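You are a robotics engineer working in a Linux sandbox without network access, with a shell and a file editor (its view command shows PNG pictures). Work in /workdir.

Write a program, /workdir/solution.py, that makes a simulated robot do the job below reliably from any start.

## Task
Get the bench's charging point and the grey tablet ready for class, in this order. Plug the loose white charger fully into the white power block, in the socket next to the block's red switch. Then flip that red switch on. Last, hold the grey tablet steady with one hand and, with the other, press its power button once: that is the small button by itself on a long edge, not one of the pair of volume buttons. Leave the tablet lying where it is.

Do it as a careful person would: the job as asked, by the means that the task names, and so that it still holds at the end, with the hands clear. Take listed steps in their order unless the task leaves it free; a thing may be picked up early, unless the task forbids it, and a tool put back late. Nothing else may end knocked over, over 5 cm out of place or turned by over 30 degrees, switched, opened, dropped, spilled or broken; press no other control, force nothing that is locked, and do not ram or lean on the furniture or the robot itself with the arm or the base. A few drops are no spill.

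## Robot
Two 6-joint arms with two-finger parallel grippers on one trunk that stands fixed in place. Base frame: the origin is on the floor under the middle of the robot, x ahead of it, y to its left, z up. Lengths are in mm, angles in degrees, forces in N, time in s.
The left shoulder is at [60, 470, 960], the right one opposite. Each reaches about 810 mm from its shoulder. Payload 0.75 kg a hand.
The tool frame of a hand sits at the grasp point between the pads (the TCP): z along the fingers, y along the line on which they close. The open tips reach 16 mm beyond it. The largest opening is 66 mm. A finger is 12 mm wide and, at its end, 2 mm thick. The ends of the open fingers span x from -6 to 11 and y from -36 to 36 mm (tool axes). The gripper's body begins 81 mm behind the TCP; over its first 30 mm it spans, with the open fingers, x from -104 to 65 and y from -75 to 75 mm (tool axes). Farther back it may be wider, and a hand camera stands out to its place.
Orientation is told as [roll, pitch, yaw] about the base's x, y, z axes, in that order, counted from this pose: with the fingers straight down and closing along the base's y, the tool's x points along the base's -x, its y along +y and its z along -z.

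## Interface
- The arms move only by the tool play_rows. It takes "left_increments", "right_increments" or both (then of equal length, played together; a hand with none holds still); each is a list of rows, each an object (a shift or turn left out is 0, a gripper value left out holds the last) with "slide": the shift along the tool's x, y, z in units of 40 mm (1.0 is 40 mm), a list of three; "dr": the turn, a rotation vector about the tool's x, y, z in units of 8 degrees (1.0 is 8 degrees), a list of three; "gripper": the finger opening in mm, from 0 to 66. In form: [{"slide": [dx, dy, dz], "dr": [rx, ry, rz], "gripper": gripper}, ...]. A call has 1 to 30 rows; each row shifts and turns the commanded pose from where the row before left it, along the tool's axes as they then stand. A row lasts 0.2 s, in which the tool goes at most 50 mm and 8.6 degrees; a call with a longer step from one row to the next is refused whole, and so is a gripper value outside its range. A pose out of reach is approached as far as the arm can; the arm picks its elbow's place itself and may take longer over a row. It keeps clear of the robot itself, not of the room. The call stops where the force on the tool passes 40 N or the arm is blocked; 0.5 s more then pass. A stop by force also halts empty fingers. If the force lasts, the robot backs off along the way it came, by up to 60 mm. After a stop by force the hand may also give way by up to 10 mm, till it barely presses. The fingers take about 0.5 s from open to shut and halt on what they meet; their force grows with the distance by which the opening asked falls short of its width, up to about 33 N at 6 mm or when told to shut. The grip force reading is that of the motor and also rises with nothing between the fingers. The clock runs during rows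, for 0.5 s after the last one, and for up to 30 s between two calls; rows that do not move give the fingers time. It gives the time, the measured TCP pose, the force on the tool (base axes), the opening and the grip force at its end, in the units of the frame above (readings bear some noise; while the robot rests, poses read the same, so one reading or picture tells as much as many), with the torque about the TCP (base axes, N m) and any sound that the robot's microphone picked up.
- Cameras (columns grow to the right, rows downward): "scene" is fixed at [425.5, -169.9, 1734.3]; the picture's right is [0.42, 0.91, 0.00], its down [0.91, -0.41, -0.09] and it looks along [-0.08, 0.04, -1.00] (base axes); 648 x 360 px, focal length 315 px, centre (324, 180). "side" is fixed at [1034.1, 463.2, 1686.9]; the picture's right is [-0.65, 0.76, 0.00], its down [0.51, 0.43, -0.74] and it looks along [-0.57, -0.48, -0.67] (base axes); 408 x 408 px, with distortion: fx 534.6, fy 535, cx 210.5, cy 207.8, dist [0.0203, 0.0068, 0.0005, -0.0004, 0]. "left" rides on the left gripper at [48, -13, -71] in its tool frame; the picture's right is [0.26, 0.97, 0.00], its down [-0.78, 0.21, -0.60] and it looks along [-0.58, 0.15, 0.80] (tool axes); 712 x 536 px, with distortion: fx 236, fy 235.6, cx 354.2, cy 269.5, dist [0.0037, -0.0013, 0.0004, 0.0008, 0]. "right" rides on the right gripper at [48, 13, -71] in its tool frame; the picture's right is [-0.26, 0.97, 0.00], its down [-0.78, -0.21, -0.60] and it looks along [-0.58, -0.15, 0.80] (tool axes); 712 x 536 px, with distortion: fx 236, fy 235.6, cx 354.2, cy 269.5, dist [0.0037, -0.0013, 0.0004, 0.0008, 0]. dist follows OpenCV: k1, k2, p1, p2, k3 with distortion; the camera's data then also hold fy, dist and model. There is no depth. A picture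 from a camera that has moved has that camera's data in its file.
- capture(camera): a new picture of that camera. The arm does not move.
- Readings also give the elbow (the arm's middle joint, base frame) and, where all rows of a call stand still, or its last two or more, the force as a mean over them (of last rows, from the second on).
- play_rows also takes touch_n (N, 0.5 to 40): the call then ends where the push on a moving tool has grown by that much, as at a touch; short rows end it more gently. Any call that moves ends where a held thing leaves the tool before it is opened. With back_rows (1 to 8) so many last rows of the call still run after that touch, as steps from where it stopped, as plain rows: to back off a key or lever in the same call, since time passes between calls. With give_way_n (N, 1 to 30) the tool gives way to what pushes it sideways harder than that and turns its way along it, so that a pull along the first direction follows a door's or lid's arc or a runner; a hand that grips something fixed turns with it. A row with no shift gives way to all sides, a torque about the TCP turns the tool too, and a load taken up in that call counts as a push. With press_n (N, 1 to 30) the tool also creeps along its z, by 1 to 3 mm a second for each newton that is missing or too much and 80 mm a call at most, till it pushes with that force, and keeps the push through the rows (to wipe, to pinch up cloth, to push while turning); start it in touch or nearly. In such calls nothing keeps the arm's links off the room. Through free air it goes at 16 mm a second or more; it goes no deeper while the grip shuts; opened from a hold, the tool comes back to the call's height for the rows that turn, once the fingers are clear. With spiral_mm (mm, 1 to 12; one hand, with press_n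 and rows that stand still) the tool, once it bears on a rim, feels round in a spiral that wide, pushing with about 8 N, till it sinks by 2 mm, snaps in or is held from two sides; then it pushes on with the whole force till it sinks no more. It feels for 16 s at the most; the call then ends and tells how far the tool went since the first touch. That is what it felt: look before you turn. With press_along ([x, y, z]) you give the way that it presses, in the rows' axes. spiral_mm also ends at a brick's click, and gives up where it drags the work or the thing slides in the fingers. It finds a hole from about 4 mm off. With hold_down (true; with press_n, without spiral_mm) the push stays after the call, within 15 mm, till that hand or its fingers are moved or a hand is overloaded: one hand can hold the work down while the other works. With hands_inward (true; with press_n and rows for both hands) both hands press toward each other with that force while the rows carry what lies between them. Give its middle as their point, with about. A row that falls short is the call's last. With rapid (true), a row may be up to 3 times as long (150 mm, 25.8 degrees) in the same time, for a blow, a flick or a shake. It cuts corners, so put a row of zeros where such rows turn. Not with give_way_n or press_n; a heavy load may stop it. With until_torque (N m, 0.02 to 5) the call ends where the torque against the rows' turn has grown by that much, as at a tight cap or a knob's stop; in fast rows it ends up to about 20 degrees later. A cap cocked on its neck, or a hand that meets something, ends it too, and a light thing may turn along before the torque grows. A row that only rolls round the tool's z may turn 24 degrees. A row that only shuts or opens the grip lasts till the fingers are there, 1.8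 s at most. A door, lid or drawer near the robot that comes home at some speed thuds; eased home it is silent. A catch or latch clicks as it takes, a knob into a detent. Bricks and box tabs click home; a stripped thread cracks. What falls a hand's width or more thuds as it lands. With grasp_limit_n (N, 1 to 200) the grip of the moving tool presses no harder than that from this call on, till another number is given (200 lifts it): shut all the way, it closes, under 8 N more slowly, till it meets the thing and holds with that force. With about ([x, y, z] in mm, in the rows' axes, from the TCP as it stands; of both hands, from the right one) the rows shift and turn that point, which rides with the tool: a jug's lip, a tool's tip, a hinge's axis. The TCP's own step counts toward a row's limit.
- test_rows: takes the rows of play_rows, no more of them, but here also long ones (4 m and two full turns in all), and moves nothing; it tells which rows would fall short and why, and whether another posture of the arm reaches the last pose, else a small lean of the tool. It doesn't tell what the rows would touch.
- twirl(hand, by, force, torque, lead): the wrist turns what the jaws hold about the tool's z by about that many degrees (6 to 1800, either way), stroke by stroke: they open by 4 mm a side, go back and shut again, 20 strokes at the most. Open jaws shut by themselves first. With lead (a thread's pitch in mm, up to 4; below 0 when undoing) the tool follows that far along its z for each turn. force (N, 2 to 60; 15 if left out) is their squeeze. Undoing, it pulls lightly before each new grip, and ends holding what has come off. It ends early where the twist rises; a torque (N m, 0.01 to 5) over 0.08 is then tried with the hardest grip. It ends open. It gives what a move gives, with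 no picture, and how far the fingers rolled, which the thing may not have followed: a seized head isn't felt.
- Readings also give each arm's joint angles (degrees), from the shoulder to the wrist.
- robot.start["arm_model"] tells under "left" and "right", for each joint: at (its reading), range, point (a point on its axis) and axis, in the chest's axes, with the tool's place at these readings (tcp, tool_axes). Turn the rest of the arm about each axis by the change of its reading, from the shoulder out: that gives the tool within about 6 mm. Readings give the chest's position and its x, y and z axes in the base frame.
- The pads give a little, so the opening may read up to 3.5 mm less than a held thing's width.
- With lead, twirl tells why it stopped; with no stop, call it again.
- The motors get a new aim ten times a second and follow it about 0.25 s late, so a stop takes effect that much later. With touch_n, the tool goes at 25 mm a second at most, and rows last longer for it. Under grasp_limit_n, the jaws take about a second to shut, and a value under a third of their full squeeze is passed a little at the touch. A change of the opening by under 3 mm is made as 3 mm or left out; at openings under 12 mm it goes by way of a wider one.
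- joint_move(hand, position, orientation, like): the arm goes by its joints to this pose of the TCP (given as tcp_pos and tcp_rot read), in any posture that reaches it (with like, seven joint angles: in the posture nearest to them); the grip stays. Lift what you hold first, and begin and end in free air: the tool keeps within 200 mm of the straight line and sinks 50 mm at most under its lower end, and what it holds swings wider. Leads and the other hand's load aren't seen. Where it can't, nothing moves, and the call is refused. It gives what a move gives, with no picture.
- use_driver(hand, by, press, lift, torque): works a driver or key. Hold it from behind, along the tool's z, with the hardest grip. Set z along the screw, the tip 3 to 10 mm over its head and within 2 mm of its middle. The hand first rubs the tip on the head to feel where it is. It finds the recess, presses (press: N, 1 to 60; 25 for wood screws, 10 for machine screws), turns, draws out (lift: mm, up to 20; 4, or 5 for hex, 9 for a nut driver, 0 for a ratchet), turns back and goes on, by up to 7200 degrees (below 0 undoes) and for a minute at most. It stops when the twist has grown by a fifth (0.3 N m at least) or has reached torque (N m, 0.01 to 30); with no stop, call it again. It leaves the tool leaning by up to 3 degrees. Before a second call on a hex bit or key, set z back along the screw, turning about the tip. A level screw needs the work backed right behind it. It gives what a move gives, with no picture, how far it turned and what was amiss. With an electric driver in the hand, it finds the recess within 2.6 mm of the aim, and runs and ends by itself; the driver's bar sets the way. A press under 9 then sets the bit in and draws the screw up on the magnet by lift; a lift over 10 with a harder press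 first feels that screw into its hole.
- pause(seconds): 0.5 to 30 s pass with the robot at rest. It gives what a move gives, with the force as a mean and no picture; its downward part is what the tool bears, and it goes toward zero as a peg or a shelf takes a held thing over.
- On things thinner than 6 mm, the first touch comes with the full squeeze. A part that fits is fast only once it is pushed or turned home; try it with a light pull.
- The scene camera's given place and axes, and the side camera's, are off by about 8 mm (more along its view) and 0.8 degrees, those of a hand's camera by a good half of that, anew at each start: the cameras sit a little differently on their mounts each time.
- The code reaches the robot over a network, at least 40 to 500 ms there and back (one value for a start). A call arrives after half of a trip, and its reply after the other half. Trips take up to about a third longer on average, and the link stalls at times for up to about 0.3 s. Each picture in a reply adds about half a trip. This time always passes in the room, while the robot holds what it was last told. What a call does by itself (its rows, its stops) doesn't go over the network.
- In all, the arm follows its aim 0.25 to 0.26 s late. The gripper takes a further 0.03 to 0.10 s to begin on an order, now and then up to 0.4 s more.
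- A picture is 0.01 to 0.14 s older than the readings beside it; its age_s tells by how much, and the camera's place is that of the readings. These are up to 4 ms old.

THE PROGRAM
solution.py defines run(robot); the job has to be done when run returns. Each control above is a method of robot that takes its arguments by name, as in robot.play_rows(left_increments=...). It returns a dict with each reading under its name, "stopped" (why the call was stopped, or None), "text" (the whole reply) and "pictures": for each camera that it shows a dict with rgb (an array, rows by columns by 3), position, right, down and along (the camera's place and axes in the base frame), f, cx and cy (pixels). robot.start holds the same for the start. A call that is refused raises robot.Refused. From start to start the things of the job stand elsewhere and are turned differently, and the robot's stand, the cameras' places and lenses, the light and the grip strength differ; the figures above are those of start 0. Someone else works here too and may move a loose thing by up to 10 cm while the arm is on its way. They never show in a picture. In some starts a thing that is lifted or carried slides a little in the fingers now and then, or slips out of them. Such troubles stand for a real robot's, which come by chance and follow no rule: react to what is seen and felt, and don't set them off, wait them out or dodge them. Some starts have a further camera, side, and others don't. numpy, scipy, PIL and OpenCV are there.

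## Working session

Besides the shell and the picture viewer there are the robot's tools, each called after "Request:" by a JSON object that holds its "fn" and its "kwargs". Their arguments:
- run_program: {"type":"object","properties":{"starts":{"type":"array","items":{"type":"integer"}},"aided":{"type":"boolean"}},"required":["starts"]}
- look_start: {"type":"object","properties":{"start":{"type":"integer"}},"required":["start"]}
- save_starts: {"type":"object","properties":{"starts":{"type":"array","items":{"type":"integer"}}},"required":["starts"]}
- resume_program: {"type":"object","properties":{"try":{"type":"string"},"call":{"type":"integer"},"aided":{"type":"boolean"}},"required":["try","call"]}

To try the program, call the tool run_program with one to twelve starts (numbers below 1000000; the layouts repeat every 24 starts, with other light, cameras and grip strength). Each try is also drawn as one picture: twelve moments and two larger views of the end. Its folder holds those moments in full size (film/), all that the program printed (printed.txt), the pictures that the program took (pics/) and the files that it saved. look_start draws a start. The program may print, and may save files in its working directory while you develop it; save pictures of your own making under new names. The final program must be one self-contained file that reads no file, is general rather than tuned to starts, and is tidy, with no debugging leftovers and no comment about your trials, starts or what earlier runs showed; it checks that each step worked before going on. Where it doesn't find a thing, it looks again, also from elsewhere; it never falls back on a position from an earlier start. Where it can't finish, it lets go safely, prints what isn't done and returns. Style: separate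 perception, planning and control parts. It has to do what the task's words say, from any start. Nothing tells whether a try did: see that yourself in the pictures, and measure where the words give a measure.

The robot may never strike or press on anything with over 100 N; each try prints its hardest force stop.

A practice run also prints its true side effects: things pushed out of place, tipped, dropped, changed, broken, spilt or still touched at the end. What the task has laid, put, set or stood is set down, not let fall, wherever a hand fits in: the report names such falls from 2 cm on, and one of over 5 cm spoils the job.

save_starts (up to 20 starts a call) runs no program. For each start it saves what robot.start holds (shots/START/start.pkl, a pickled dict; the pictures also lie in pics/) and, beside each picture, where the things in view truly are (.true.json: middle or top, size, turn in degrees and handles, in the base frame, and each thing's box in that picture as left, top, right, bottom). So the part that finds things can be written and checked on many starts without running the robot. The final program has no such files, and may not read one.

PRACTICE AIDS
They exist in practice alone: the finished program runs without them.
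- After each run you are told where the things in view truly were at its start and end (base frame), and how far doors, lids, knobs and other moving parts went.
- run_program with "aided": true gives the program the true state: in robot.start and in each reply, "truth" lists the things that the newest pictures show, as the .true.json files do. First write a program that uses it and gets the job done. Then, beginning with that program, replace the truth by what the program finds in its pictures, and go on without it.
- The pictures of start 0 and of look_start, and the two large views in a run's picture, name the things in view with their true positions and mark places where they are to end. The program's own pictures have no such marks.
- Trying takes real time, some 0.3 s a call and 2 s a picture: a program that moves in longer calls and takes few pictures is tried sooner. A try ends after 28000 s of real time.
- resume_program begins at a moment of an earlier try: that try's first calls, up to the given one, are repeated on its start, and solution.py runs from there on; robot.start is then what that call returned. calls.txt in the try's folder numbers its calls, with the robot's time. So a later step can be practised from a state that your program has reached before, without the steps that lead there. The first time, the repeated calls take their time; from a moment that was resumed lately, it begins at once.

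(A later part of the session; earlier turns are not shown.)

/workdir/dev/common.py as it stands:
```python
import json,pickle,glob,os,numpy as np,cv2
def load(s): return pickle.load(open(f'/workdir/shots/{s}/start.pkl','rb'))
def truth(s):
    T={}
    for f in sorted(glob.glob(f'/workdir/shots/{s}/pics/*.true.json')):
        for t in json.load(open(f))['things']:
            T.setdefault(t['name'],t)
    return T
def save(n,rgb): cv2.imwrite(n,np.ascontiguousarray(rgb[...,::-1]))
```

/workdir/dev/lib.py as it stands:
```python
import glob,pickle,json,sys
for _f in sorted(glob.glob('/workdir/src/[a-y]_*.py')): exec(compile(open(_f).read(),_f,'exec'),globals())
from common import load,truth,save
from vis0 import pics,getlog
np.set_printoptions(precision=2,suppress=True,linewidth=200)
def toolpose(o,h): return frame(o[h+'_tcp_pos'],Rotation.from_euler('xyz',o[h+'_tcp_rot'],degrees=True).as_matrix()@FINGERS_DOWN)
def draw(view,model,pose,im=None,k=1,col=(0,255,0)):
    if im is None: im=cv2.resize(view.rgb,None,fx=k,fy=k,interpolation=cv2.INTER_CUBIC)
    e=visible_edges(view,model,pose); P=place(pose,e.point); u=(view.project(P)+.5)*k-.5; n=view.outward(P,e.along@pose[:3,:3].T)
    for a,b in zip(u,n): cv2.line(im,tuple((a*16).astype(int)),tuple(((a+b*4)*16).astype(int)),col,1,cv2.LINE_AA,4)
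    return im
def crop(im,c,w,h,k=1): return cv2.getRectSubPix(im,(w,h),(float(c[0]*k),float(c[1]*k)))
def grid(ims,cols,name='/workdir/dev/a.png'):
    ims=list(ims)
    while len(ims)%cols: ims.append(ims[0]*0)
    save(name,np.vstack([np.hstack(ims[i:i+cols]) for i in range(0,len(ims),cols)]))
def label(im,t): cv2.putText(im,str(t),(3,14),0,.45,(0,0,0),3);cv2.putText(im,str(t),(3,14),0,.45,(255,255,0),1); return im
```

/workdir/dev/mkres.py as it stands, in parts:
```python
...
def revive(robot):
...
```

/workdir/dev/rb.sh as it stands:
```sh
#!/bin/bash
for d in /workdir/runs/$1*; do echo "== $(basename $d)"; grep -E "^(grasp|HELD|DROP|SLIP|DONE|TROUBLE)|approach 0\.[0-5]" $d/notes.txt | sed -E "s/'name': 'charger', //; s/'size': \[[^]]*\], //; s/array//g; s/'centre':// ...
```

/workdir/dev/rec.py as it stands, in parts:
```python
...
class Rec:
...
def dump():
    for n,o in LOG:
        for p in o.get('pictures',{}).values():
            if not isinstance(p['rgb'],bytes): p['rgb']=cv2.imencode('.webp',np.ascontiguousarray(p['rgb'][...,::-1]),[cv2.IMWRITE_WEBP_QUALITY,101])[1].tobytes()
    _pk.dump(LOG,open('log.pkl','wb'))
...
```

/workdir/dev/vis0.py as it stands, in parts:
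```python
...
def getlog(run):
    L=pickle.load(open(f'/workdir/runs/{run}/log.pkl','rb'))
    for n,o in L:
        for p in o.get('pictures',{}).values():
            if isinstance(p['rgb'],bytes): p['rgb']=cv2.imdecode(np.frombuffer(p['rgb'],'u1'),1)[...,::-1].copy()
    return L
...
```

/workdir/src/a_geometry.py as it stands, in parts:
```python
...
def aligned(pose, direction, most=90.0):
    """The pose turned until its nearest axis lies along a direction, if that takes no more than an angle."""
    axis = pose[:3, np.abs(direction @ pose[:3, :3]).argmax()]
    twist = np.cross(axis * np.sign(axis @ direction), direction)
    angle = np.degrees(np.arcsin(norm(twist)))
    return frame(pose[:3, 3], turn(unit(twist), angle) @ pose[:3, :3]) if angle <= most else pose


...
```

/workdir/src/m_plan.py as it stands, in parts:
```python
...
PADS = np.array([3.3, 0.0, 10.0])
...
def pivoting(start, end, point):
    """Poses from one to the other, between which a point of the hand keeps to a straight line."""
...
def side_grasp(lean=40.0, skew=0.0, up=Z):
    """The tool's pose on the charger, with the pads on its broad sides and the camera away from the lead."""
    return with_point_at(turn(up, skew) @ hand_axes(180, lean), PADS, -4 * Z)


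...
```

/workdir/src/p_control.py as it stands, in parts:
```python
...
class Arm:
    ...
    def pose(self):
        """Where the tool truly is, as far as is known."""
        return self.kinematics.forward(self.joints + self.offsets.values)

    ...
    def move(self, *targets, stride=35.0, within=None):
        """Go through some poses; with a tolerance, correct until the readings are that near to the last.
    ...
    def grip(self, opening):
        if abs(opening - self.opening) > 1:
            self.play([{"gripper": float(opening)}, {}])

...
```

```bash
cd /workdir; dev/rb.sh 065
```

```text
== 065_start113
grasp 19 [371 -37 745] up [0 0 1] -42 z [-0.6 0 -0.8] -> False | true [362, -39, 736] -40.0 0
HELD 61 42.3 -88.0
DROP [ 440.51 -140.92 839.92] { [511, -119, 724], 'yaw': -20, 'tilt': 90, 
SLIP 70
grasp 101 [ 523 -115 722] up [ 0 -1 0] -22 z [ 0 1 -0] -> [ 0 -1 0] | true [511, -119, 724] -20.0 90
grasp 188 [ 410 -173 720] up [ 0 -1 -0] -81 z [0 0.7 0.7] -> [ 0 0 -1] | true [393, -173, 720] -80.0 90
grasp 272 [ 406 -180 727] up [-0 0 -1] 20 z [0.7 0 0.7] -> [-1 0 0] | true [398, -178, 736] 20.0 180
grasp 356 [ 408 -173 730] up [-1 -0 0] 46 z [ 0.6 -0 -0.8] -> False | true [405, -178, 727] 49.0 90
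HELD 466 284.7 -87.0
DROP [ 603.34 -227.74 821.15] { [616, -234, 771], 'yaw': -57, 'tilt': 90, 
SLIP 475
grasp 480 [ 632 -237 768] up [ 0 -1 0] -60 z [0 0.9 0.3] -> [ 0 -1 0] | true [616, -234, 771] -57.0 90
grasp 568 [ 409 -176 720] up [-0 -1 0] -80 z [0 0.7 0.7] -> [ 0 0 -1] | true [393, -176, 720] -79.0 90
SLIP 626
grasp 632 [ 407 -177 719] up [ 0 -1 0] -75 z [0 0.7 0.7] -> [ 0 0 -1] | true [390, -178, 720] -74.0 90
grasp 714 [ 411 -177 727] up [-0 0 -1] 20 z [0.7 0 0.7] -> [-1 0 0] | true [402, -175, 736] 20.0 180
grasp 796 [ 404 -179 726] up [-1 -0.1 -0.1] 3 z [1 0 0.1] -> [-1 0 -0] | true [402, -183, 731] 37.0 90
grasp 884 [ 403 -182 730] up [-1 -0.2 0.1] 57 z [ 1 0 -0.1] -> [-1 0 -0] | true [402, -187, 730] 40.0 90
grasp 968 [ 408 -181 728] up [-1 -0.2 0.1] 60 z [ 1 0 -0.1] -> [-1 0 -0] | true [406, -185, 730] 43.0 90
grasp 1057 [ 406 -178 732] up [-1 -0 -0] 47 z [ 0.6 -0 -0.8] -> False | true [406, -182, 727] 48.0 90
SLIP 1149
grasp 1184 [ 380 -299 720] up [ 0 -1 -0] 76 z [0 0.7 0.7] -> [ 0 0 -1] | true [382, -298, 720] 76.0 90
grasp 1270 [ 409 -179 729] up [ 0 -0.2 -1 ] 32 z [0 0.2 1 ] -> [-0 -0 -1] | true [401, -178, 738] 33.0 171
grasp 1360 [ 414 -178 728] up [ 0 0 -1] -69 z [0.7 0 0.7] -> [-1 0 0] | true [406, -176, 736] -68.0 180
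grasp 1453 [ 406 -175 729] up [-1 0 0] -156 z [ 0.6 -0 -0.8] -> False | true [404, -180, 727] -137.0 90
SLIP 1539
grasp 1574 [ 422 -261 732] up [-1 -0 -0] 89 z [ 0.6 -0 -0.8] -> False | true [414, -250, 729] -166.0 90
 approach 0.54 120 [-0.41 0.81 0.45 2.02 0.34 -1.9 ] [ 0.8 -2.68 -24.25 -0.08 0.01 -3.14]
 approach 0.56 120 [ 1.22 -1.38 -2.74 -1.31 0.49 -0.84] [ 0.07 -0.83 -2.93 1.45 0.49 0.02]
SLIP 1662
grasp 1669 [ 369 -243 720] up [ 0 1 -0] -119 z [ 0 -0.7 0.7] -> [ 0 0 -1] | true [369, -246, 720] -119.0 90
grasp 1749 [ 413 -173 728] up [ 0 -0 -1] -57 z [0.7 0 0.7] -> [-1 0 0] | true [405, -172, 736] -56.0 180
== 065_start114
grasp 19 [312 -76 744] up [ 0 -0 1] -3 z [-0.6 0 -0.8] -> False | true [306, -75, 736] -6.0 0
HELD 55 37.4 -88.0
DROP [ 447.49 -139.17 842.39] { [590, -155, 722], 'yaw': 144, 'tilt': 90, 
SLIP 64
== 065_start116
grasp 19 [ 407 -149 746] up [-0 -0 1] -62 z [-0.6 0 -0.8] -> False | true [392, -140, 736] -59.0 0
HELD 59 45.2 -90.0
DROP [ 448.4 -127.27 839.72] { [486, -41, 720], 'yaw': -13, 'tilt': 90, 
SLIP 68
grasp 99 [505 -41 721] up [-0 -1 -0] -16 z [0 0.7 0.7] -> [ 0 0 -1] | true [486, -41, 720] -13.0 90
grasp 194 [ 410 -230 728] up [-0 -0 -1] -1 z [0.7 0 0.7] -> [-1 0 0] | true [395, -224, 736] 0.0 180
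grasp 274 [ 414 -235 726] up [-1 -0 -0] 91 z [ 0.8 -0 -0.6] -> False | true [398, -238, 727] 60.0 90
SLIP 360
grasp 367 [ 383 -303 727] up [-1 -0 -0] 145 z [ 0.6 -0 -0.8] -> False | true [364, -291, 727] 84.0 90
SLIP 461
grasp 468 [ 375 -312 726] up [-1 0 0] -31 z [ 0.6 -0 -0.8] -> False | true [356, -300, 727] -148.0 90
HELD 564 374.7 -88.0
DROP [ 631.41 -286.18 827.51] { [652, -288, 771], 'yaw': -146, 'tilt': 90, 
SLIP 573
grasp 576 [ 669 -306 769] up [-0 -1 -0] -148 z [-0.1 0.9 0.3] -> [-0 -1 -0] | true [652, -288, 771] -146.0 90
SLIP 638
```

```bash
cd /workdir; sed -n '/^grasp 274/,/^HELD 564/p' runs/065_start116/notes.txt | sed -E "s/ q \[[^]]*\]//; s/  +/ /g" | cut -c1-200; echo; sed -n '/^grasp 576/,$p' runs/065_start116/notes.txt | sed -E "s/ q \[[^]]*\]//; s/  +/ /g" | cut -c1-200; cd dev; cat > sl.py <<'EOF'
from lib import *
L=getlog(sys.argv[1]); a,b=int(sys.argv[2]),int(sys.argv[3])
for i in range(a,b):
    n,o=L[i]
    if n=='play_rows':
        r=o['args'].get('right_increments'); t=[x for x in o.get('truth',[]) if x['name']=='charger']
        print(i,len(r),r[0].get('gripper',''),o['clock'],o['right_tcp_pos'],o['right_tcp_rot'],o['right_width'],o['right_gripper_force'],o['stopped'],o.get('heard'))
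    elif n=='capture':
        t=[x for x in o.get('truth',[]) if x['name']=='charger']; print(i,'  cap',t and (t[0]['centre'],t[0]['yaw'],t[0]['tilt']))
EOF
python3 sl.py 065_start116 300 366
```

```text
grasp 274 [ 414. -235. 726.] up [-1. -0. -0.] 91 z [ 0.8 -0. -0.6] -> False | true [398.0, -238.0, 727.0] 60.0 90
 approach 0.95 120 [-3.8 -0.58 -2.61 -1.52 0.53 -1.17] [ -5.56 2.84 -74.52 1.45 0.53 0.29]
 approach 0.86 120 [ 1.26 0.17 0.65 -0.37 0.74 -1.13] [ -2.14 1.34 -24.71 0.91 0.79 -0.26]
 approach 0.72 120 [ 1.27 1.9 -1.7 2.6 -0.11 -1.21] [ 0.35 3. -1.41 -1.29 0.1 -2.55]
 approach 0.72 120 [ 0.66 1. -0.19 2.77 0.12 -1.14] [-0.29 1.33 -0.53 -0.45 0.01 -2.69]
104 shut t 206.9 [ 412.5 -238.05 737.25] F [5.7 4.4 0.6] w 29.2 32.9 
 hold 0.67 0.66 [-1.65 0.85 2.25 -0.18 0.09 -0.24] [ 1.04 -0.82 -6.18] [ 85.18 57.39 -84.68] 90
 hold 0.7 0.69 [-0.37 0.47 0.42 0.02 1.29 -0.6 ] [ 1.56 -0.45 -6.57] [ 0.15 1.73 -0. ] 2
111 rest t 222.4 [ 376.12 -270.16 749.9 ] F [ -8.8 -10.8 7.3] w 29.2 32.4 
 hold 0.71 0.72 [-0.12 0.4 0.23 0.08 0.6 -0.6 ] [ 1.75 -0.39 -6.78] [ 0.51 0.81 -0. ] 1
113 rest t 224.8 [ 378.12 -269.22 743.54] F [-12.6 -12.5 13.5] w 29.2 32.9 
 stands [ 378.6 -277.38 746.74] [-1.45 1.62 0.74 0.37 0.01 0.09]
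118 shut t 237.1 [ 378.77 -281.48 752.19] F [-0.9 -0.8 -1. ] w 0.0 25.3 
SLIP 360
grasp 367 [ 383. -303. 727.] up [-1. -0. -0.] 145 z [ 0.6 -0. -0.8] -> False | true [364.0, -291.0, 727.0] 84.0 90
 approach 0.93 120 [-0.63 -3.13 -2.3 -1.68 0.13 -0.91] [ -7.85 -2.16 -71.3 1.86 -0.22 0.38]
 approach 0.9 120 [ 1.69 3.79 -4.67 2.01 0.21 -0.79] [ -0.15 4.25 -28.21 -1.26 -0.25 -1.83]
 approach 0.87 120 [-2.09 -0.71 4.39 -3.22 0.41 -0.43] [-0.94 -0.58 4.88 2.86 0.28 1.71]
 approach 0.91 120 [ 0.76 -0.7 -0.51 1.13 1.08 -0.29] [-0.49 -1.13 -1.2 -1.07 0.99 -1.14]
138 shut t 274.4 [ 383.68 -302.43 736.43] F [-13.5 -0.6 6.3] w 29.0 33.2 
 hold 0.5 0.81 [19.43 -0.46 -0.46 0.26 12.49 -0.09] [-19.47 0.4 -7.11] [-139.25 1.58 112.05] 101
 hold 0.71 0.86 [ 1.99 -0.05 0.36 -0.13 3.76 0.26] [-20.93 0.16 -8.86] [-0.18 3.29 0.01] 2
146 rest t 288.5 [ 376.92 -247.77 746.49] F [ 2.2 -0.2 -7.2] w 29.0 33.0 
 hold 0.86 0.86 [ 0.04 -0.03 -0.05 -0.17 0.01 0.22] [-20.96 0.13 -8.82] [-0.36 -0.2 -0. ] 3
148 rest t 290.9 [ 378.73 -247.53 741.24] F [-9.1 -9.6 12.3] w 29.0 32.6 
 stands [ 378.48 -278.63 747.29] [-0.2 1.49 1.29 0.58 -0.11 -0.05]
154 shut t 304.1 [ 381.9 -281.89 755.34] F [-1.5 0.1 -2.6] w 0.0 25.4 
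SLIP 461
grasp 468 [ 375. -312. 726.] up [-1. 0. 0.] -31 z [ 0.6 -0. -0.8] -> False | true [356.0, -300.0, 727.0] -148.0 90
 approach 0.93 120 [-1.99 -3.52 -2.94 -1.37 0.53 -0.95] [ -9.32 -1.24 -75.19 1.72 0.27 0.21]
 approach 0.88 120 [ 1.74 3.32 -2.55 2.04 0.25 -0.64] [ 0.81 1.78 -27.64 -1.13 0.07 -1.65]
 approach 0.82 120 [-0.71 -0.91 2.12 -3.33 0.55 -0.45] [-0.49 -0.21 3.38 3.02 0.48 1.94]
169 shut t 335.4 [ 371.13 -308.28 734.16] F [ 9.6 -0.2 -5.7] w 29.0 32.9 
 hold 0.77 0.77 [ 0.03 1.25 0.29 0.21 1.34 -0.11] [ 1.92 -1.27 -7.1 ] [-120.24 16.59 116.75] 90
 hold 0.79 0.77 [-0.38 0.73 1.28 -0.23 -0.16 -0.06] [ 2.27 -0.7 -8.39] [-0.81 -0.45 -0. ] 3
180 rest t 352.8 [ 406.89 -223.18 750.44] F [ 13.3 13.3 -12.4] w 29.0 32.8 
 hold 0.81 0.81 [-0.29 0.46 0.62 0.01 -0.21 -0.1 ] [ 2.53 -0.46 -9.01] [ 0.16 -0.19 0. ] 2
182 rest t 355.5 [ 408.49 -221.43 743.66] F [-14.5 -14.3 13.1] w 29.0 33.3 
 stands [ 408.9 -227.95 747.26] [-1.48 0.94 1.26 0.59 0.22 -0.22]
186 shut t 366.3 [ 410.44 -230.78 753.3 ] F [-3.8 -1.3 7.5] w 29.2 33.4 
 hold 0.91 0.91 [-3.07 0.12 0.08 -0.71 1.29 0.1 ] [ 2.36 -0.08 -3.74] [-0.11 1.38 0. ] 0
 hold 0.83 0.83 [ 1.07 -0.28 -0.42 -0.25 0.96 0.03] [ 1.34 0.29 -3.3 ] [-1. 0.14 0. ] 2
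 socket 0.98 135 [-1.61 -1.03 31.84] [ 0.1 1.19 -0.39] 0.0 [58.47 45.9 ]
HELD 564 374.7 -88.0

grasp 576 [ 669. -306. 769.] up [-0. -1. -0.] -148 z [-0.1 0.9 0.3] -> [-0. -1. -0.] | true [652.0, -288.0, 771.0] -146.0 90
 approach 0.78 182 [ 0.1 -3.51 1. -0.68 1.17 0.81] [ 4.12 -2.15 -78.69 -0.47 0.99 -1.3 ]
 approach 0.77 174 [-0.25 1.24 0.1 0.39 -0.29 0.39] [ -0.97 0.24 -24.82 -0.53 -0.46 0.28]
 approach 0.83 164 [-0.29 -0.77 -0.97 0.16 -0.14 -0.34] [ 0.78 -0.5 0.67 0.23 -0.45 0.54]
212 shut t 412.9 [ 661.16 -293.75 786.03] F [-25.9 -10.1 2.8] w 45.3 32.8 
 hold 0.81 0.62 [ 1.59 -0.93 0.96 -0.09 8.97 0.05] [ -0.04 -5.19 -10. ] [-90.51 -1.5 -1.52] 90
SLIP 638
300 1  189.6 [396.8, -230.8, 868.6] [2.3, -6.8, 31.4] 66.0 0.2 None None
302 25  195.4 [409.4, -194.2, 869.6] [-2.4, -41.6, -103.3] 66.0 0.1 None None
304 2  196.7 [410.7, -194.4, 801.1] [-2.3, -41.1, -103.8] 66.0 0.0 None None
306   cap ([398.0, -238.0, 727.0], 60.0, 90)
309 6  199.5 [404.0, -223.2, 759.9] [-1.9, -41.1, -103.3] 66.0 0.1 None None
311   cap ([398.0, -238.0, 727.0], 60.0, 90)
314 4  201.9 [401.3, -238.6, 739.5] [-1.3, -41.0, -103.3] 66.0 0.1 None None
316   cap ([398.0, -238.0, 727.0], 60.0, 90)
319 1  203.7 [397.7, -240.2, 737.0] [-2.0, -41.6, -105.4] 66.0 0.0 None None
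321 1  204.7 [398.5, -238.7, 738.9] [-2.4, -41.4, -105.7] 66.0 0.1 None None
323   cap ([398.0, -238.0, 727.0], 60.0, 90)
326 2 0.0 206.9 [398.9, -238.4, 739.1] [-2.4, -41.2, -105.7] 29.2 32.9 None None
327 3  208.4 [397.5, -238.6, 761.3] [-2.9, -41.4, -105.5] 29.2 32.8 None None
329   cap ([395.0, -238.0, 749.0], -158.0, 90)
333 4  211.3 [396.7, -237.0, 834.2] [-3.2, -41.5, -105.0] 29.2 33.0 None None
335 29  217.9 [365.2, -270.4, 839.3] [0.8, 50.4, 87.2] 29.2 32.7 None None
337 3  219.4 [361.7, -272.3, 778.6] [1.2, 50.7, 87.1] 29.2 33.2 None None
339   cap ([361.0, -274.0, 768.0], -91.0, 2)
343 6  222.4 [362.8, -273.2, 752.2] [0.5, 52.3, 87.1] 29.2 32.4 None None
345   cap ([362.0, -275.0, 743.0], -90.0, 1)
349 3  224.8 [364.8, -272.2, 745.9] [0.7, 53.1, 87.2] 29.2 32.9 None None
351 2 39.2 226.2 [364.3, -272.8, 742.6] [1.1, 53.4, 87.5] 39.1 0.1 None None
352 30  233.1 [372.3, -268.5, 758.1] [4.1, -33.1, 85.0] 39.1 0.0 None None
353 3  234.5 [376.5, -269.6, 760.5] [4.0, -43.8, 84.5] 39.1 0.0 None None
355 1  235.7 [377.2, -273.3, 759.0] [4.0, -43.5, 84.5] 39.1 0.1 None None
357 2 0.0 237.1 [377.8, -273.8, 758.6] [3.9, -43.2, 84.2] 0.0 25.3 None None
358 4  238.7 [377.0, -275.1, 783.7] [4.2, -43.3, 84.3] 0.0 25.7 None None
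360   cap ([358.0, -294.0, 733.0], 65.0, 92)
362 2 66.0 240.9 [376.0, -274.6, 784.8] [4.6, -43.4, 84.1] 66.0 0.0 None None
363 3  242.3 [373.5, -274.6, 840.9] [4.8, -43.6, 84.6] 66.0 0.0 None None
365 19  247.0 [366.3, -279.5, 889.2] [2.3, -7.2, 27.1] 66.0 0.0 None None
```

```bash
cd /workdir/dev; cat mkres.py; grep -n "" ../runs/065_start116/calls.txt | sed -n '108,122p' | cut -c1-150; python3 show.py 065_start116 | sed -n '18,40p' | cut -c1-100
```

```text
"""mkres.py run call exp.py : solution.py for a resumed experiment, with the job's state rebuilt"""
from lib import *
L=getlog(sys.argv[1]); st=L[0][1]; call=int(sys.argv[2])
S={k:st[k] for k in ('arm_model','chest position','chest axes')}
class R: start=st
for h in ('left','right'):
    p=st['pictures'][h]; p['rgb']=np.zeros((4,4,3),np.uint8)
arms={h:Arm(R,h) for h in ('left','right')}; n=-1; state={}
for name,o in L:
    if name!='tag':
        n+=1
        if n>call: break
        if 'right_tcp_pos' in o: last=o
    elif o['name']=='look':
        a=arms[o['hand']]; a.read(last); a.offsets.values=a.kinematics.solve(o['tool'],a.joints)-a.joints; a.mount=inv(o['tool'])@o['pose']
    elif o['name']=='follow': arms[o['hand']].slack=o['slack']
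    elif o['name']=='fit' and o['fit'][1]>0.55:
        key={'together':'tablet','tablet_model':'tablet','block_model':'block','charger_model':'charger'}.get(o['model'])
        if key: state[key]=o['fit'][0].tolist()
A={h:dict(offsets=a.offsets.values.tolist(),mount=a.mount.tolist(),stated=a.stated_mount.tolist(),slack=np.array(a.slack).tolist()) for h,a in arms.items()}
src=''.join(open(f).read() for f in sorted(glob.glob('/workdir/src/[a-y]_*.py')))+open('/workdir/dev/rec.py').read()
src+='\nSTART=%r\nARMS=%r\nSTATE=%r\n'%(S,A,state)+'''
def revive(robot):
    job=Job.__new__(Job); job.robot=robot; job.overview=job.block=job.charger=job.tablet=job.hold=None; job.yaw=-90.; job.sway=0.
    for hand,d in ARMS.items():
        a=Arm.__new__(Arm); a.robot,a.hand=robot,hand; a.kinematics=Kinematics(START,hand); a.offsets=JointOffsets(a.kinematics)
        a.offsets.values=np.array(d['offsets']); a.offsets.doubt*=0.2; a.mount=np.array(d['mount']); a.stated_mount=np.array(d['stated']); a.mount_support=1.0
        a.slack,a.heard=np.array(d['slack']),[]; a.read(robot.start); setattr(job,hand,a)
    for k,v in STATE.items(): setattr(job,k,np.array(v))
    robot.start.setdefault("pictures",{})
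    return job
def blue(robot):
    o=robot.capture(camera='right'); r=o['pictures']['right']['rgb'].astype(int)
    return int(((r[...,2]-r[...,0]>70)&(r[...,1]-r[...,0]>40)).mean()*1000)
'''+open('/workdir/dev/'+sys.argv[3]).read()
open('/workdir/solution.py','w').write(src)
108:108 217.9 s play_rows
109:109 219.4 s play_rows
110:110 219.7 s capture
111:111 222.4 s play_rows
112:112 222.7 s capture
113:113 224.8 s play_rows
114:114 226.2 s play_rows
115:115 233.1 s play_rows
116:116 234.5 s play_rows
117:117 235.7 s play_rows
118:118 237.1 s play_rows
119:119 238.7 s play_rows
120:120 239.1 s capture
121:121 240.9 s play_rows
122:122 242.3 s play_rows
17 right 66.0 [('char', 0.89)]
18 right 66.0 [('char', 0.81)]
19 right 66.0 [('char', 0.76)]
20 right 29.0 [('char', 0.86), ('char', 0.87)]
21 right 29.0 [('char', 0.67), ('char', 0.75)]
22 right 29.0 [('char', 0.72), ('char', 0.74)]
23 right 66.0 [('char', 0.67), ('char', 0.85), ('char', 0.84), ('char', 0.67), ('char', 0.52), ('cha
24 right 66.0 [('char', 0.95)]
25 right 66.0 [('char', 0.86)]
26 right 66.0 [('char', 0.72)]
27 right 66.0 [('char', 0.72)]
28 right 29.2 [('char', 0.67), ('char', 0.66)]
29 right 29.2 [('char', 0.7), ('char', 0.69)]
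30 right 29.2 [('char', 0.71), ('char', 0.72)]
31 right 0.0 []
32 right 66.0 [('char', 0.87), ('char', 0.46), ('char', 0.88), ('char', 0.88), ('char', 0.86), ('cha
33 right 66.0 [('char', 0.93)]
34 right 66.0 [('char', 0.9)]
35 right 66.0 [('char', 0.87)]
36 right 66.0 [('char', 0.91)]
37 right 29.2 [('char', 0.5), ('char', 0.81)]
38 right 29.0 [('char', 0.71), ('char', 0.86)]
39 right 29.0 [('char', 0.86), ('char', 0.86)]
```

```bash
cd /workdir/dev; python3 show.py 065_start116 23 30 31 32; cat > e36.py <<'EOF'
def run(robot):
    robot=Rec(robot); job=revive(robot); arm=job.right
    def tr(t):
        o=robot.capture(camera='right'); robot.capture(camera='scene') if 'charger' not in [x['name'] for x in o['truth']] else 0
        c=robot.truth['charger']; print(t,c['centre'],c['yaw'],c['tilt'],arm.pose[:3,3].round(),arm.opening)
    try:
        tr('start'); job.charger=aligned(job.charger,Z); job.charger[2,3]=746
        arm.grip(arm.opening+10); tr('open'); robot.pause(seconds=2); tr('wait')
        P=pivoting(arm.pose,job.charger@side_grasp(),PADS)
        for k in range(0,len(P),3):
            arm.move(*P[k:k+3]); tr('piv%d'%k)
    finally: dump()
EOF
python3 mkres.py 065_start116 113 e36.py
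```

```text
(no output)
```

View /workdir/dev/a.png

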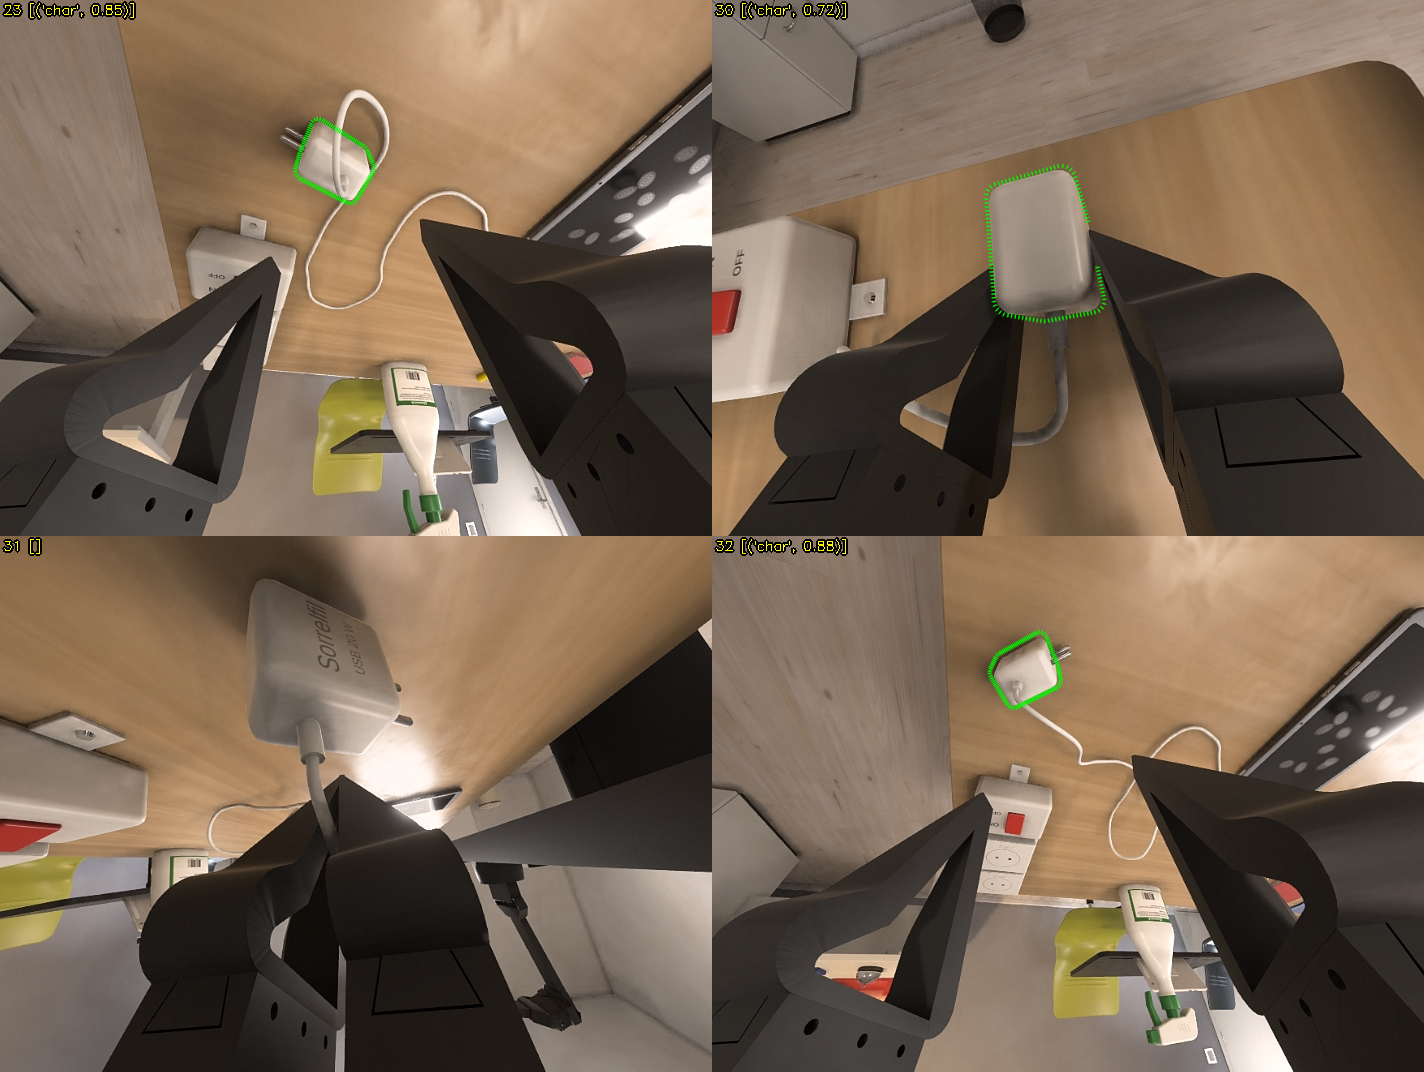

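Request:
{"fn": "resume_program", "kwargs": {"try": "065_start116", "call": 113, "aided": true}}

```text
start 116: the program ran to its end; ended at 244 s after 15 calls; force stops 0; side effects: charger is still touched; picture: runs/066_start116/film.png
truly, at the start (base frame, mm): charger middle [392.0, -140.0, 736.0], turned -59.0 degrees; desk socket middle [627.0, -285.0, 746.0], turned -90.0 degrees; power block switch middle [547.0, -280.0, 748.0], turned to -12.0 degrees (shut -12.0, open 12.0); tablet middle [340.0, 70.0, 710.0], turned 90.0 degrees; grey tablet power button middle [418.0, 2.0, 712.0], slid to -0.0 (shut 0.0, open 0.0); charging plug middle [465.0, 51.0, 708.0], turned 0.0 degrees; charging lead middle [515.0, -94.0, 711.0]; spray bottle trigger middle [780.0, 13.0, 930.0], turned to -0.0 degrees (shut 0.0, open 20.0)
truly, at the end (base frame, mm): charger middle [370.0, -291.0, 727.0], turned -148.0 degrees; desk socket middle [627.0, -285.0, 746.0], turned -90.0 degrees; power block switch middle [547.0, -280.0, 748.0], turned to -12.0 degrees (shut -12.0, open 12.0); tablet middle [340.0, 70.0, 710.0], turned 90.0 degrees; charging lead middle [470.0, -143.0, 731.0]; charging plug middle [466.0, 51.0, 708.0], turned -15.0 degrees; tablet middle [510.0, 565.0, 710.0], turned 176.0 degrees
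truly, parts that move: power block switch turns from -12 (shut) to 12 (open) degrees: -12 at the start, -12 to -12 on the way, -12 at the end; grey tablet power button slides from 0 (shut) to 0 (open) mm: -0 at the start, -0 to -0 on the way, -0 at the end; spray bottle trigger turns from 0 (shut) to 20 (open) degrees: -0 at the start, -0 to -0 on the way, -0 at the end; grey tablet volume down button slides from 0 (shut) to 0 (open) mm: -0 at the start, -0 to -0 on the way, -0 at the end
start [364.0, -274.0, 737.0] -90.0 2 [ 378. -269.  743.] 29.2
open [360.0, -274.0, 736.0] -86.0 7 [ 378. -270.  740.] 39.1
wait [360.0, -274.0, 736.0] -86.0 6 [ 378. -270.  740.] 39.1
piv0 [360.0, -276.0, 737.0] -86.0 9 [ 378. -269.  746.] 39.1
piv3 [359.0, -285.0, 738.0] -86.0 21 [ 377. -274.  748.] 39.1
piv6 [369.0, -292.0, 731.0] -77.0 67 [ 376. -276.  751.] 39.1
piv9 [370.0, -291.0, 727.0] 35.0 90 [ 376. -278.  752.] 39.1
piv12 [370.0, -291.0, 727.0] -148.0 90 [ 377. -279.  755.] 38.9
```

```bash
cd /workdir/dev; sed -i 's/arm.opening+10/arm.opening+4.5/' e36.py; python3 mkres.py 065_start116 113 e36.py; cd ..; for d in runs/059* runs/063*; do echo -n "$(basename $d): "; grep -E '^grasp|  stands|hold ' $d/notes.txt | grep -v ' t [0-9]' | awk '{ if ($1=="grasp") printf "G "; else if ($1=="stands") printf "S "; else printf "h "; }'; grep -E '^grasp' $d/notes.txt | cut -c1-60 | tr '\n' ' '; echo; done
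```

```text
059_start110: G h h h S h h h h h h h h h h h h h h h h grasp (np.float64(-90.00000000000001), np.float64(-5.0000000 
059_start111: G h h h h h h h h h h h h h h h grasp (np.float64(-90.00000000000001), np.float64(40.0000000 
059_start112: G h h h h h h h h h h h h h h grasp (np.float64(-90.00000000000001), np.float64(40.0000000 
059_start113: G h h h h h h h h h grasp (np.float64(-90.00000000000001), np.float64(40.0000000 
059_start114: G h h h h h h h grasp (np.float64(-90.00000000000001), np.float64(40.0000000 
059_start115: G h h h h h h h h h h h h h grasp (np.float64(-76.00000000000001), np.float64(20.0)) [35 
059_start116: G h h h h h h h h h h h grasp (np.float64(-90.00000000000001), np.float64(40.0000000 
059_start117: G h h h h h h h h h h h h grasp (np.float64(-90.00000000000001), np.float64(40.0000000 
063_start118: G h h h h h h h h grasp (np.float64(-90.00000000000001), np.float64(40.0000000 
063_start119: G h G h h h S h h h h h h h h h h h h h h h grasp (np.float64(-90.00000000000001), np.float64(29.9999999 grasp (np.float64(-90.00000000000001), np.float64(-5.0000000 
063_start120: G h h h h h h h h grasp (np.float64(-90.00000000000001), np.float64(40.0000000 
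063_start121: G h h h S h h h h h h h h h h h grasp (np.float64(-90.00000000000001), np.float64(14.9999999 
063_start122: G h h h S h h h h h h h h h h h h h h h h h h h grasp (np.float64(-90.00000000000001), np.float64(-5.0000000 
063_start123: G h h h S h h h h h h h h h h h h h grasp (np.float64(-90.00000000000001), np.float64(10.0)) [35 
063_start124: G h h h h h h grasp (np.float64(-90.00000000000001), np.float64(29.9999999 
063_start125: G h h h h h h h h h h h h h h h grasp (np.float64(-90.00000000000001), np.float64(29.9999999 
063_start126: G h h h S h h h h h h grasp (np.float64(-90.00000000000001), np.float64(-19.999999 
063_start127: G h h h h h h h h h h h h grasp (np.float64(-90.00000000000001), np.float64(40.0000000 
063_start128: G h h h h h h h h h h h h grasp (np.float64(-90.00000000000001), np.float64(40.0000000 
063_start129: G h G grasp (np.float64(-97.00000000000001), np.float64(-30.000000 grasp False [ 239.41 -239.92  734.95] -78.46285902260676 0.9 
```

Request:
{"fn": "resume_program", "kwargs": {"try": "065_start116", "call": 113, "aided": true}}

```text
start 116: the program ran to its end; ended at 244 s after 15 calls; force stops 0; side effects: charger is still touched; picture: runs/067_start116/film.png
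truly, at the start (base frame, mm): charger middle [392.0, -140.0, 736.0], turned -59.0 degrees; desk socket middle [627.0, -285.0, 746.0], turned -90.0 degrees; power block switch middle [547.0, -280.0, 748.0], turned to -12.0 degrees (shut -12.0, open 12.0); tablet middle [340.0, 70.0, 710.0], turned 90.0 degrees; grey tablet power button middle [418.0, 2.0, 712.0], slid to -0.0 (shut 0.0, open 0.0); charging plug middle [465.0, 51.0, 708.0], turned 0.0 degrees; charging lead middle [515.0, -94.0, 711.0]; spray bottle trigger middle [780.0, 13.0, 930.0], turned to -0.0 degrees (shut 0.0, open 20.0)
truly, at the end (base frame, mm): charger middle [366.0, -289.0, 727.0], turned -153.0 degrees; desk socket middle [627.0, -285.0, 746.0], turned -90.0 degrees; power block switch middle [547.0, -280.0, 748.0], turned to -12.0 degrees (shut -12.0, open 12.0); tablet middle [340.0, 70.0, 710.0], turned 90.0 degrees; charging lead middle [469.0, -143.0, 731.0]; charging plug middle [466.0, 51.0, 708.0], turned -15.0 degrees; tablet middle [510.0, 565.0, 710.0], turned 176.0 degrees
truly, parts that move: power block switch turns from -12 (shut) to 12 (open) degrees: -12 at the start, -12 to -12 on the way, -12 at the end; grey tablet power button slides from 0 (shut) to 0 (open) mm: -0 at the start, -0 to -0 on the way, -0 at the end; spray bottle trigger turns from 0 (shut) to 20 (open) degrees: -0 at the start, -0 to -0 on the way, -0 at the end; grey tablet volume down button slides from 0 (shut) to 0 (open) mm: -0 at the start, -0 to -0 on the way, -0 at the end
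start [364.0, -274.0, 737.0] -90.0 2 [ 378. -269.  743.] 29.2
open [362.0, -274.0, 736.0] -85.0 7 [ 378. -270.  740.] 34.0
wait [363.0, -274.0, 736.0] -86.0 7 [ 378. -270.  740.] 34.0
piv0 [362.0, -277.0, 737.0] -85.0 9 [ 378. -269.  746.] 34.0
piv3 [361.0, -290.0, 735.0] -90.0 42 [ 376. -274.  749.] 34.0
piv6 [365.0, -292.0, 731.0] -83.0 62 [ 376. -275.  751.] 34.0
piv9 [366.0, -288.0, 727.0] 146.0 90 [ 376. -278.  752.] 34.0
piv12 [366.0, -289.0, 727.0] -153.0 90 [ 376. -279.  755.] 34.0
```

```bash
cd /workdir; for d in runs/04[5-9]* runs/05* runs/063* runs/065*; do [ -f $d/notes.txt ] && grep -q '  stands' $d/notes.txt && { echo "$(basename $d) $(grep -E '^grasp' $d/notes.txt | head -1| sed 's/np.float64//g' | cut -c1-45)"; grep -B4 -A2 '  stands' $d/notes.txt | grep -E '  hold' | sed -E 's/  +/ /g' | cut -c1-130 | ( [[ $d == *065* ]] && cat >/dev/null || tail -2 ); }; done 2>/dev/null | head -70
```

```text
047_start106 grasp ((-90.00000000000001), (-14.99999999999
 hold 0.83 0.85 [-0.09 0.21 -1.96 -0.07 -0.92 -0.17] [-0.51 -0.21 -2.86] [ 0.13 -0.54 0. ] 1
 hold 0.85 0.85 [-0.14 0.29 -0.27 0.01 -0.72 -0.25] [-0.4 -0.29 -2.58] [ 0.01 -0.96 0. ] 1
047_start108 grasp ((-90.00000000000001), (5.0000000000000
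 hold 0.8 0.8 [ 0.06 0.04 0.12 -0.26 -0.05 -0.78] [-1.21 -0.02 -7.29] [ 0.55 0.51 -0. ] 2
 hold 0.83 0.88 [ 0.02 0.05 -0.01 -0.33 -0.12 -0.8 ] [-1.24 -0.02 -7.28] [-0.09 0.17 0. ] 2
047_start109 grasp ((-83.00000000000001), (15.000000000000
 hold 0.57 0.56 [-0.19 -1.88 -0.14 -0.29 0.38 -0.28] [-0.87 1.91 -6.33] [-0.03 0.58 0. ] 1
 hold 0.56 0.58 [ 0.1 -1.82 0.1 -0.16 0.23 -0.27] [-0.94 1.83 -6.44] [-0.06 0.18 0. ] 1
059_start110 grasp ((-90.00000000000001), (-5.000000000000
 hold 0.79 0.87 [ 0.2 0.16 -3.72 -0. -0.13 -0.18] [-1.11 -0.16 -1.37] [ 0.4 0.39 -0. ] None
 hold 0.83 0.88 [-0.38 0.19 -0.41 -0.06 -0.96 -0.36] [-0.75 -0.19 -0.95] [-0.14 -1.12 -0. ] None
063_start119 grasp ((-90.00000000000001), (29.999999999999
 hold 0.83 0.83 [ 0.07 0.04 0.06 -0.04 0.05 -0.4 ] [-0.07 -0.04 0.84] [-0.02 0.57 0. ] None
 hold 0.67 0.68 [-1.55 -1.74 2.41 -0.24 1.85 -0.22] [ 0.66 1.77 -5.64] [-0.02 1.88 0. ] None
063_start121 grasp ((-90.00000000000001), (14.999999999999
 hold 0.75 0.75 [-0.1 -0.07 0.07 -0.17 0.43 0.01] [-0.37 0.08 -4.11] [ 0.25 0.77 -0. ] None
 hold 0.84 0.86 [1.24 0.23 0.6 0.24 2.06 0.05] [-1.22 -0.25 -3.94] [ 0.53 2.14 -0.01] None
063_start122 grasp ((-90.00000000000001), (-5.000000000000
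 hold 0.88 0.88 [-0. -0.04 0.01 -0.15 -0.02 -0.46] [ 0.96 0.05 -1.86] [-0.14 -0.21 -0. ] None
 hold 0.81 0.81 [-2.38 -0.77 -1.18 -0.22 -0.3 -0.28] [ 0.38 0.78 -1.6 ] [-0.01 0.34 0. ] None
063_start123 grasp ((-90.00000000000001), (10.0)) [355.76 
 hold 0.87 0.87 [ 0.03 -0.27 0. -0.1 -0.16 0.11] [ 1.04 0.28 -4.05] [-0.46 -0.43 -0. ] None
 hold 0.5 0.51 [-0.05 0.76 1.11 0.5 1.5 0.02] [ 0.76 -0.8 -4.86] [ 0.63 1.67 -0.01] None
063_start126 grasp ((-90.00000000000001), (-19.99999999999
 hold 0.78 0.75 [ 0.14 0.09 -0.3 0.02 -0.58 -0.02] [ 0.27 -0.09 0.8 ] [-0.24 -0.56 -0. ] None
 hold 0.48 0.59 [ 3.57 -0.82 0.97 0.45 20.07 0.06] [-2.35 0.78 -6.1 ] [ 0.16 20.18 -0.03] None
065_start113 grasp 19 [371. -37. 745.] up [0. 0. 1.] -42 z
065_start116 grasp 19 [ 407. -149.  746.] up [-0. -0.  1.]
```

```bash
cd /workdir/dev; cat > sl2.py <<'EOF'
from lib import *
for d in sorted(glob.glob('/workdir/runs/0[4-6]*')):
    try: L=getlog(d.split('/')[-1])
    except Exception: continue
    shut=None; out=[]; n=0
    for i,(k,o) in enumerate(L):
        if k!='play_rows' or 'right_increments' not in o['args']: continue
        r=o['args']['right_increments']; g=r[0].get('gripper')
        if g is not None:
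            shut=(o['clock'],o['right_tcp_pos'][2]) if g==0 and o['right_width']>20 else None; n+=shut is not None
        elif shut and (o['right_width']<20 or 'left the tool' in (o['stopped'] or '')):
            out.append((i,n,round(o['clock']-shut[0],1),round(o['right_tcp_pos'][2]-shut[1]),o['right_width'],bool(o['stopped']))); shut=None
    if out: print(d.split('/')[-1],n,out)
EOF
timeout 570 python3 sl2.py
```

```text
063_start119 3 [(66, 1, 4.2, 85, 0.0, True)]
063_start129 1 [(55, 1, 5.8, 86, 0.0, True)]
064_start113 16 [(153, 2, 4.2, 111, 0.0, True), (327, 4, 4.4, 100, 0.0, True), (689, 8, 2.1, 22, 0.0, True), (1179, 14, 4.4, 102, 0.0, True)]
065_start113 21 [(626, 8, 3.6, 28, 0.0, True)]
065_start116 8 [(638, 8, 4.2, 52, 0.0, True)]
```

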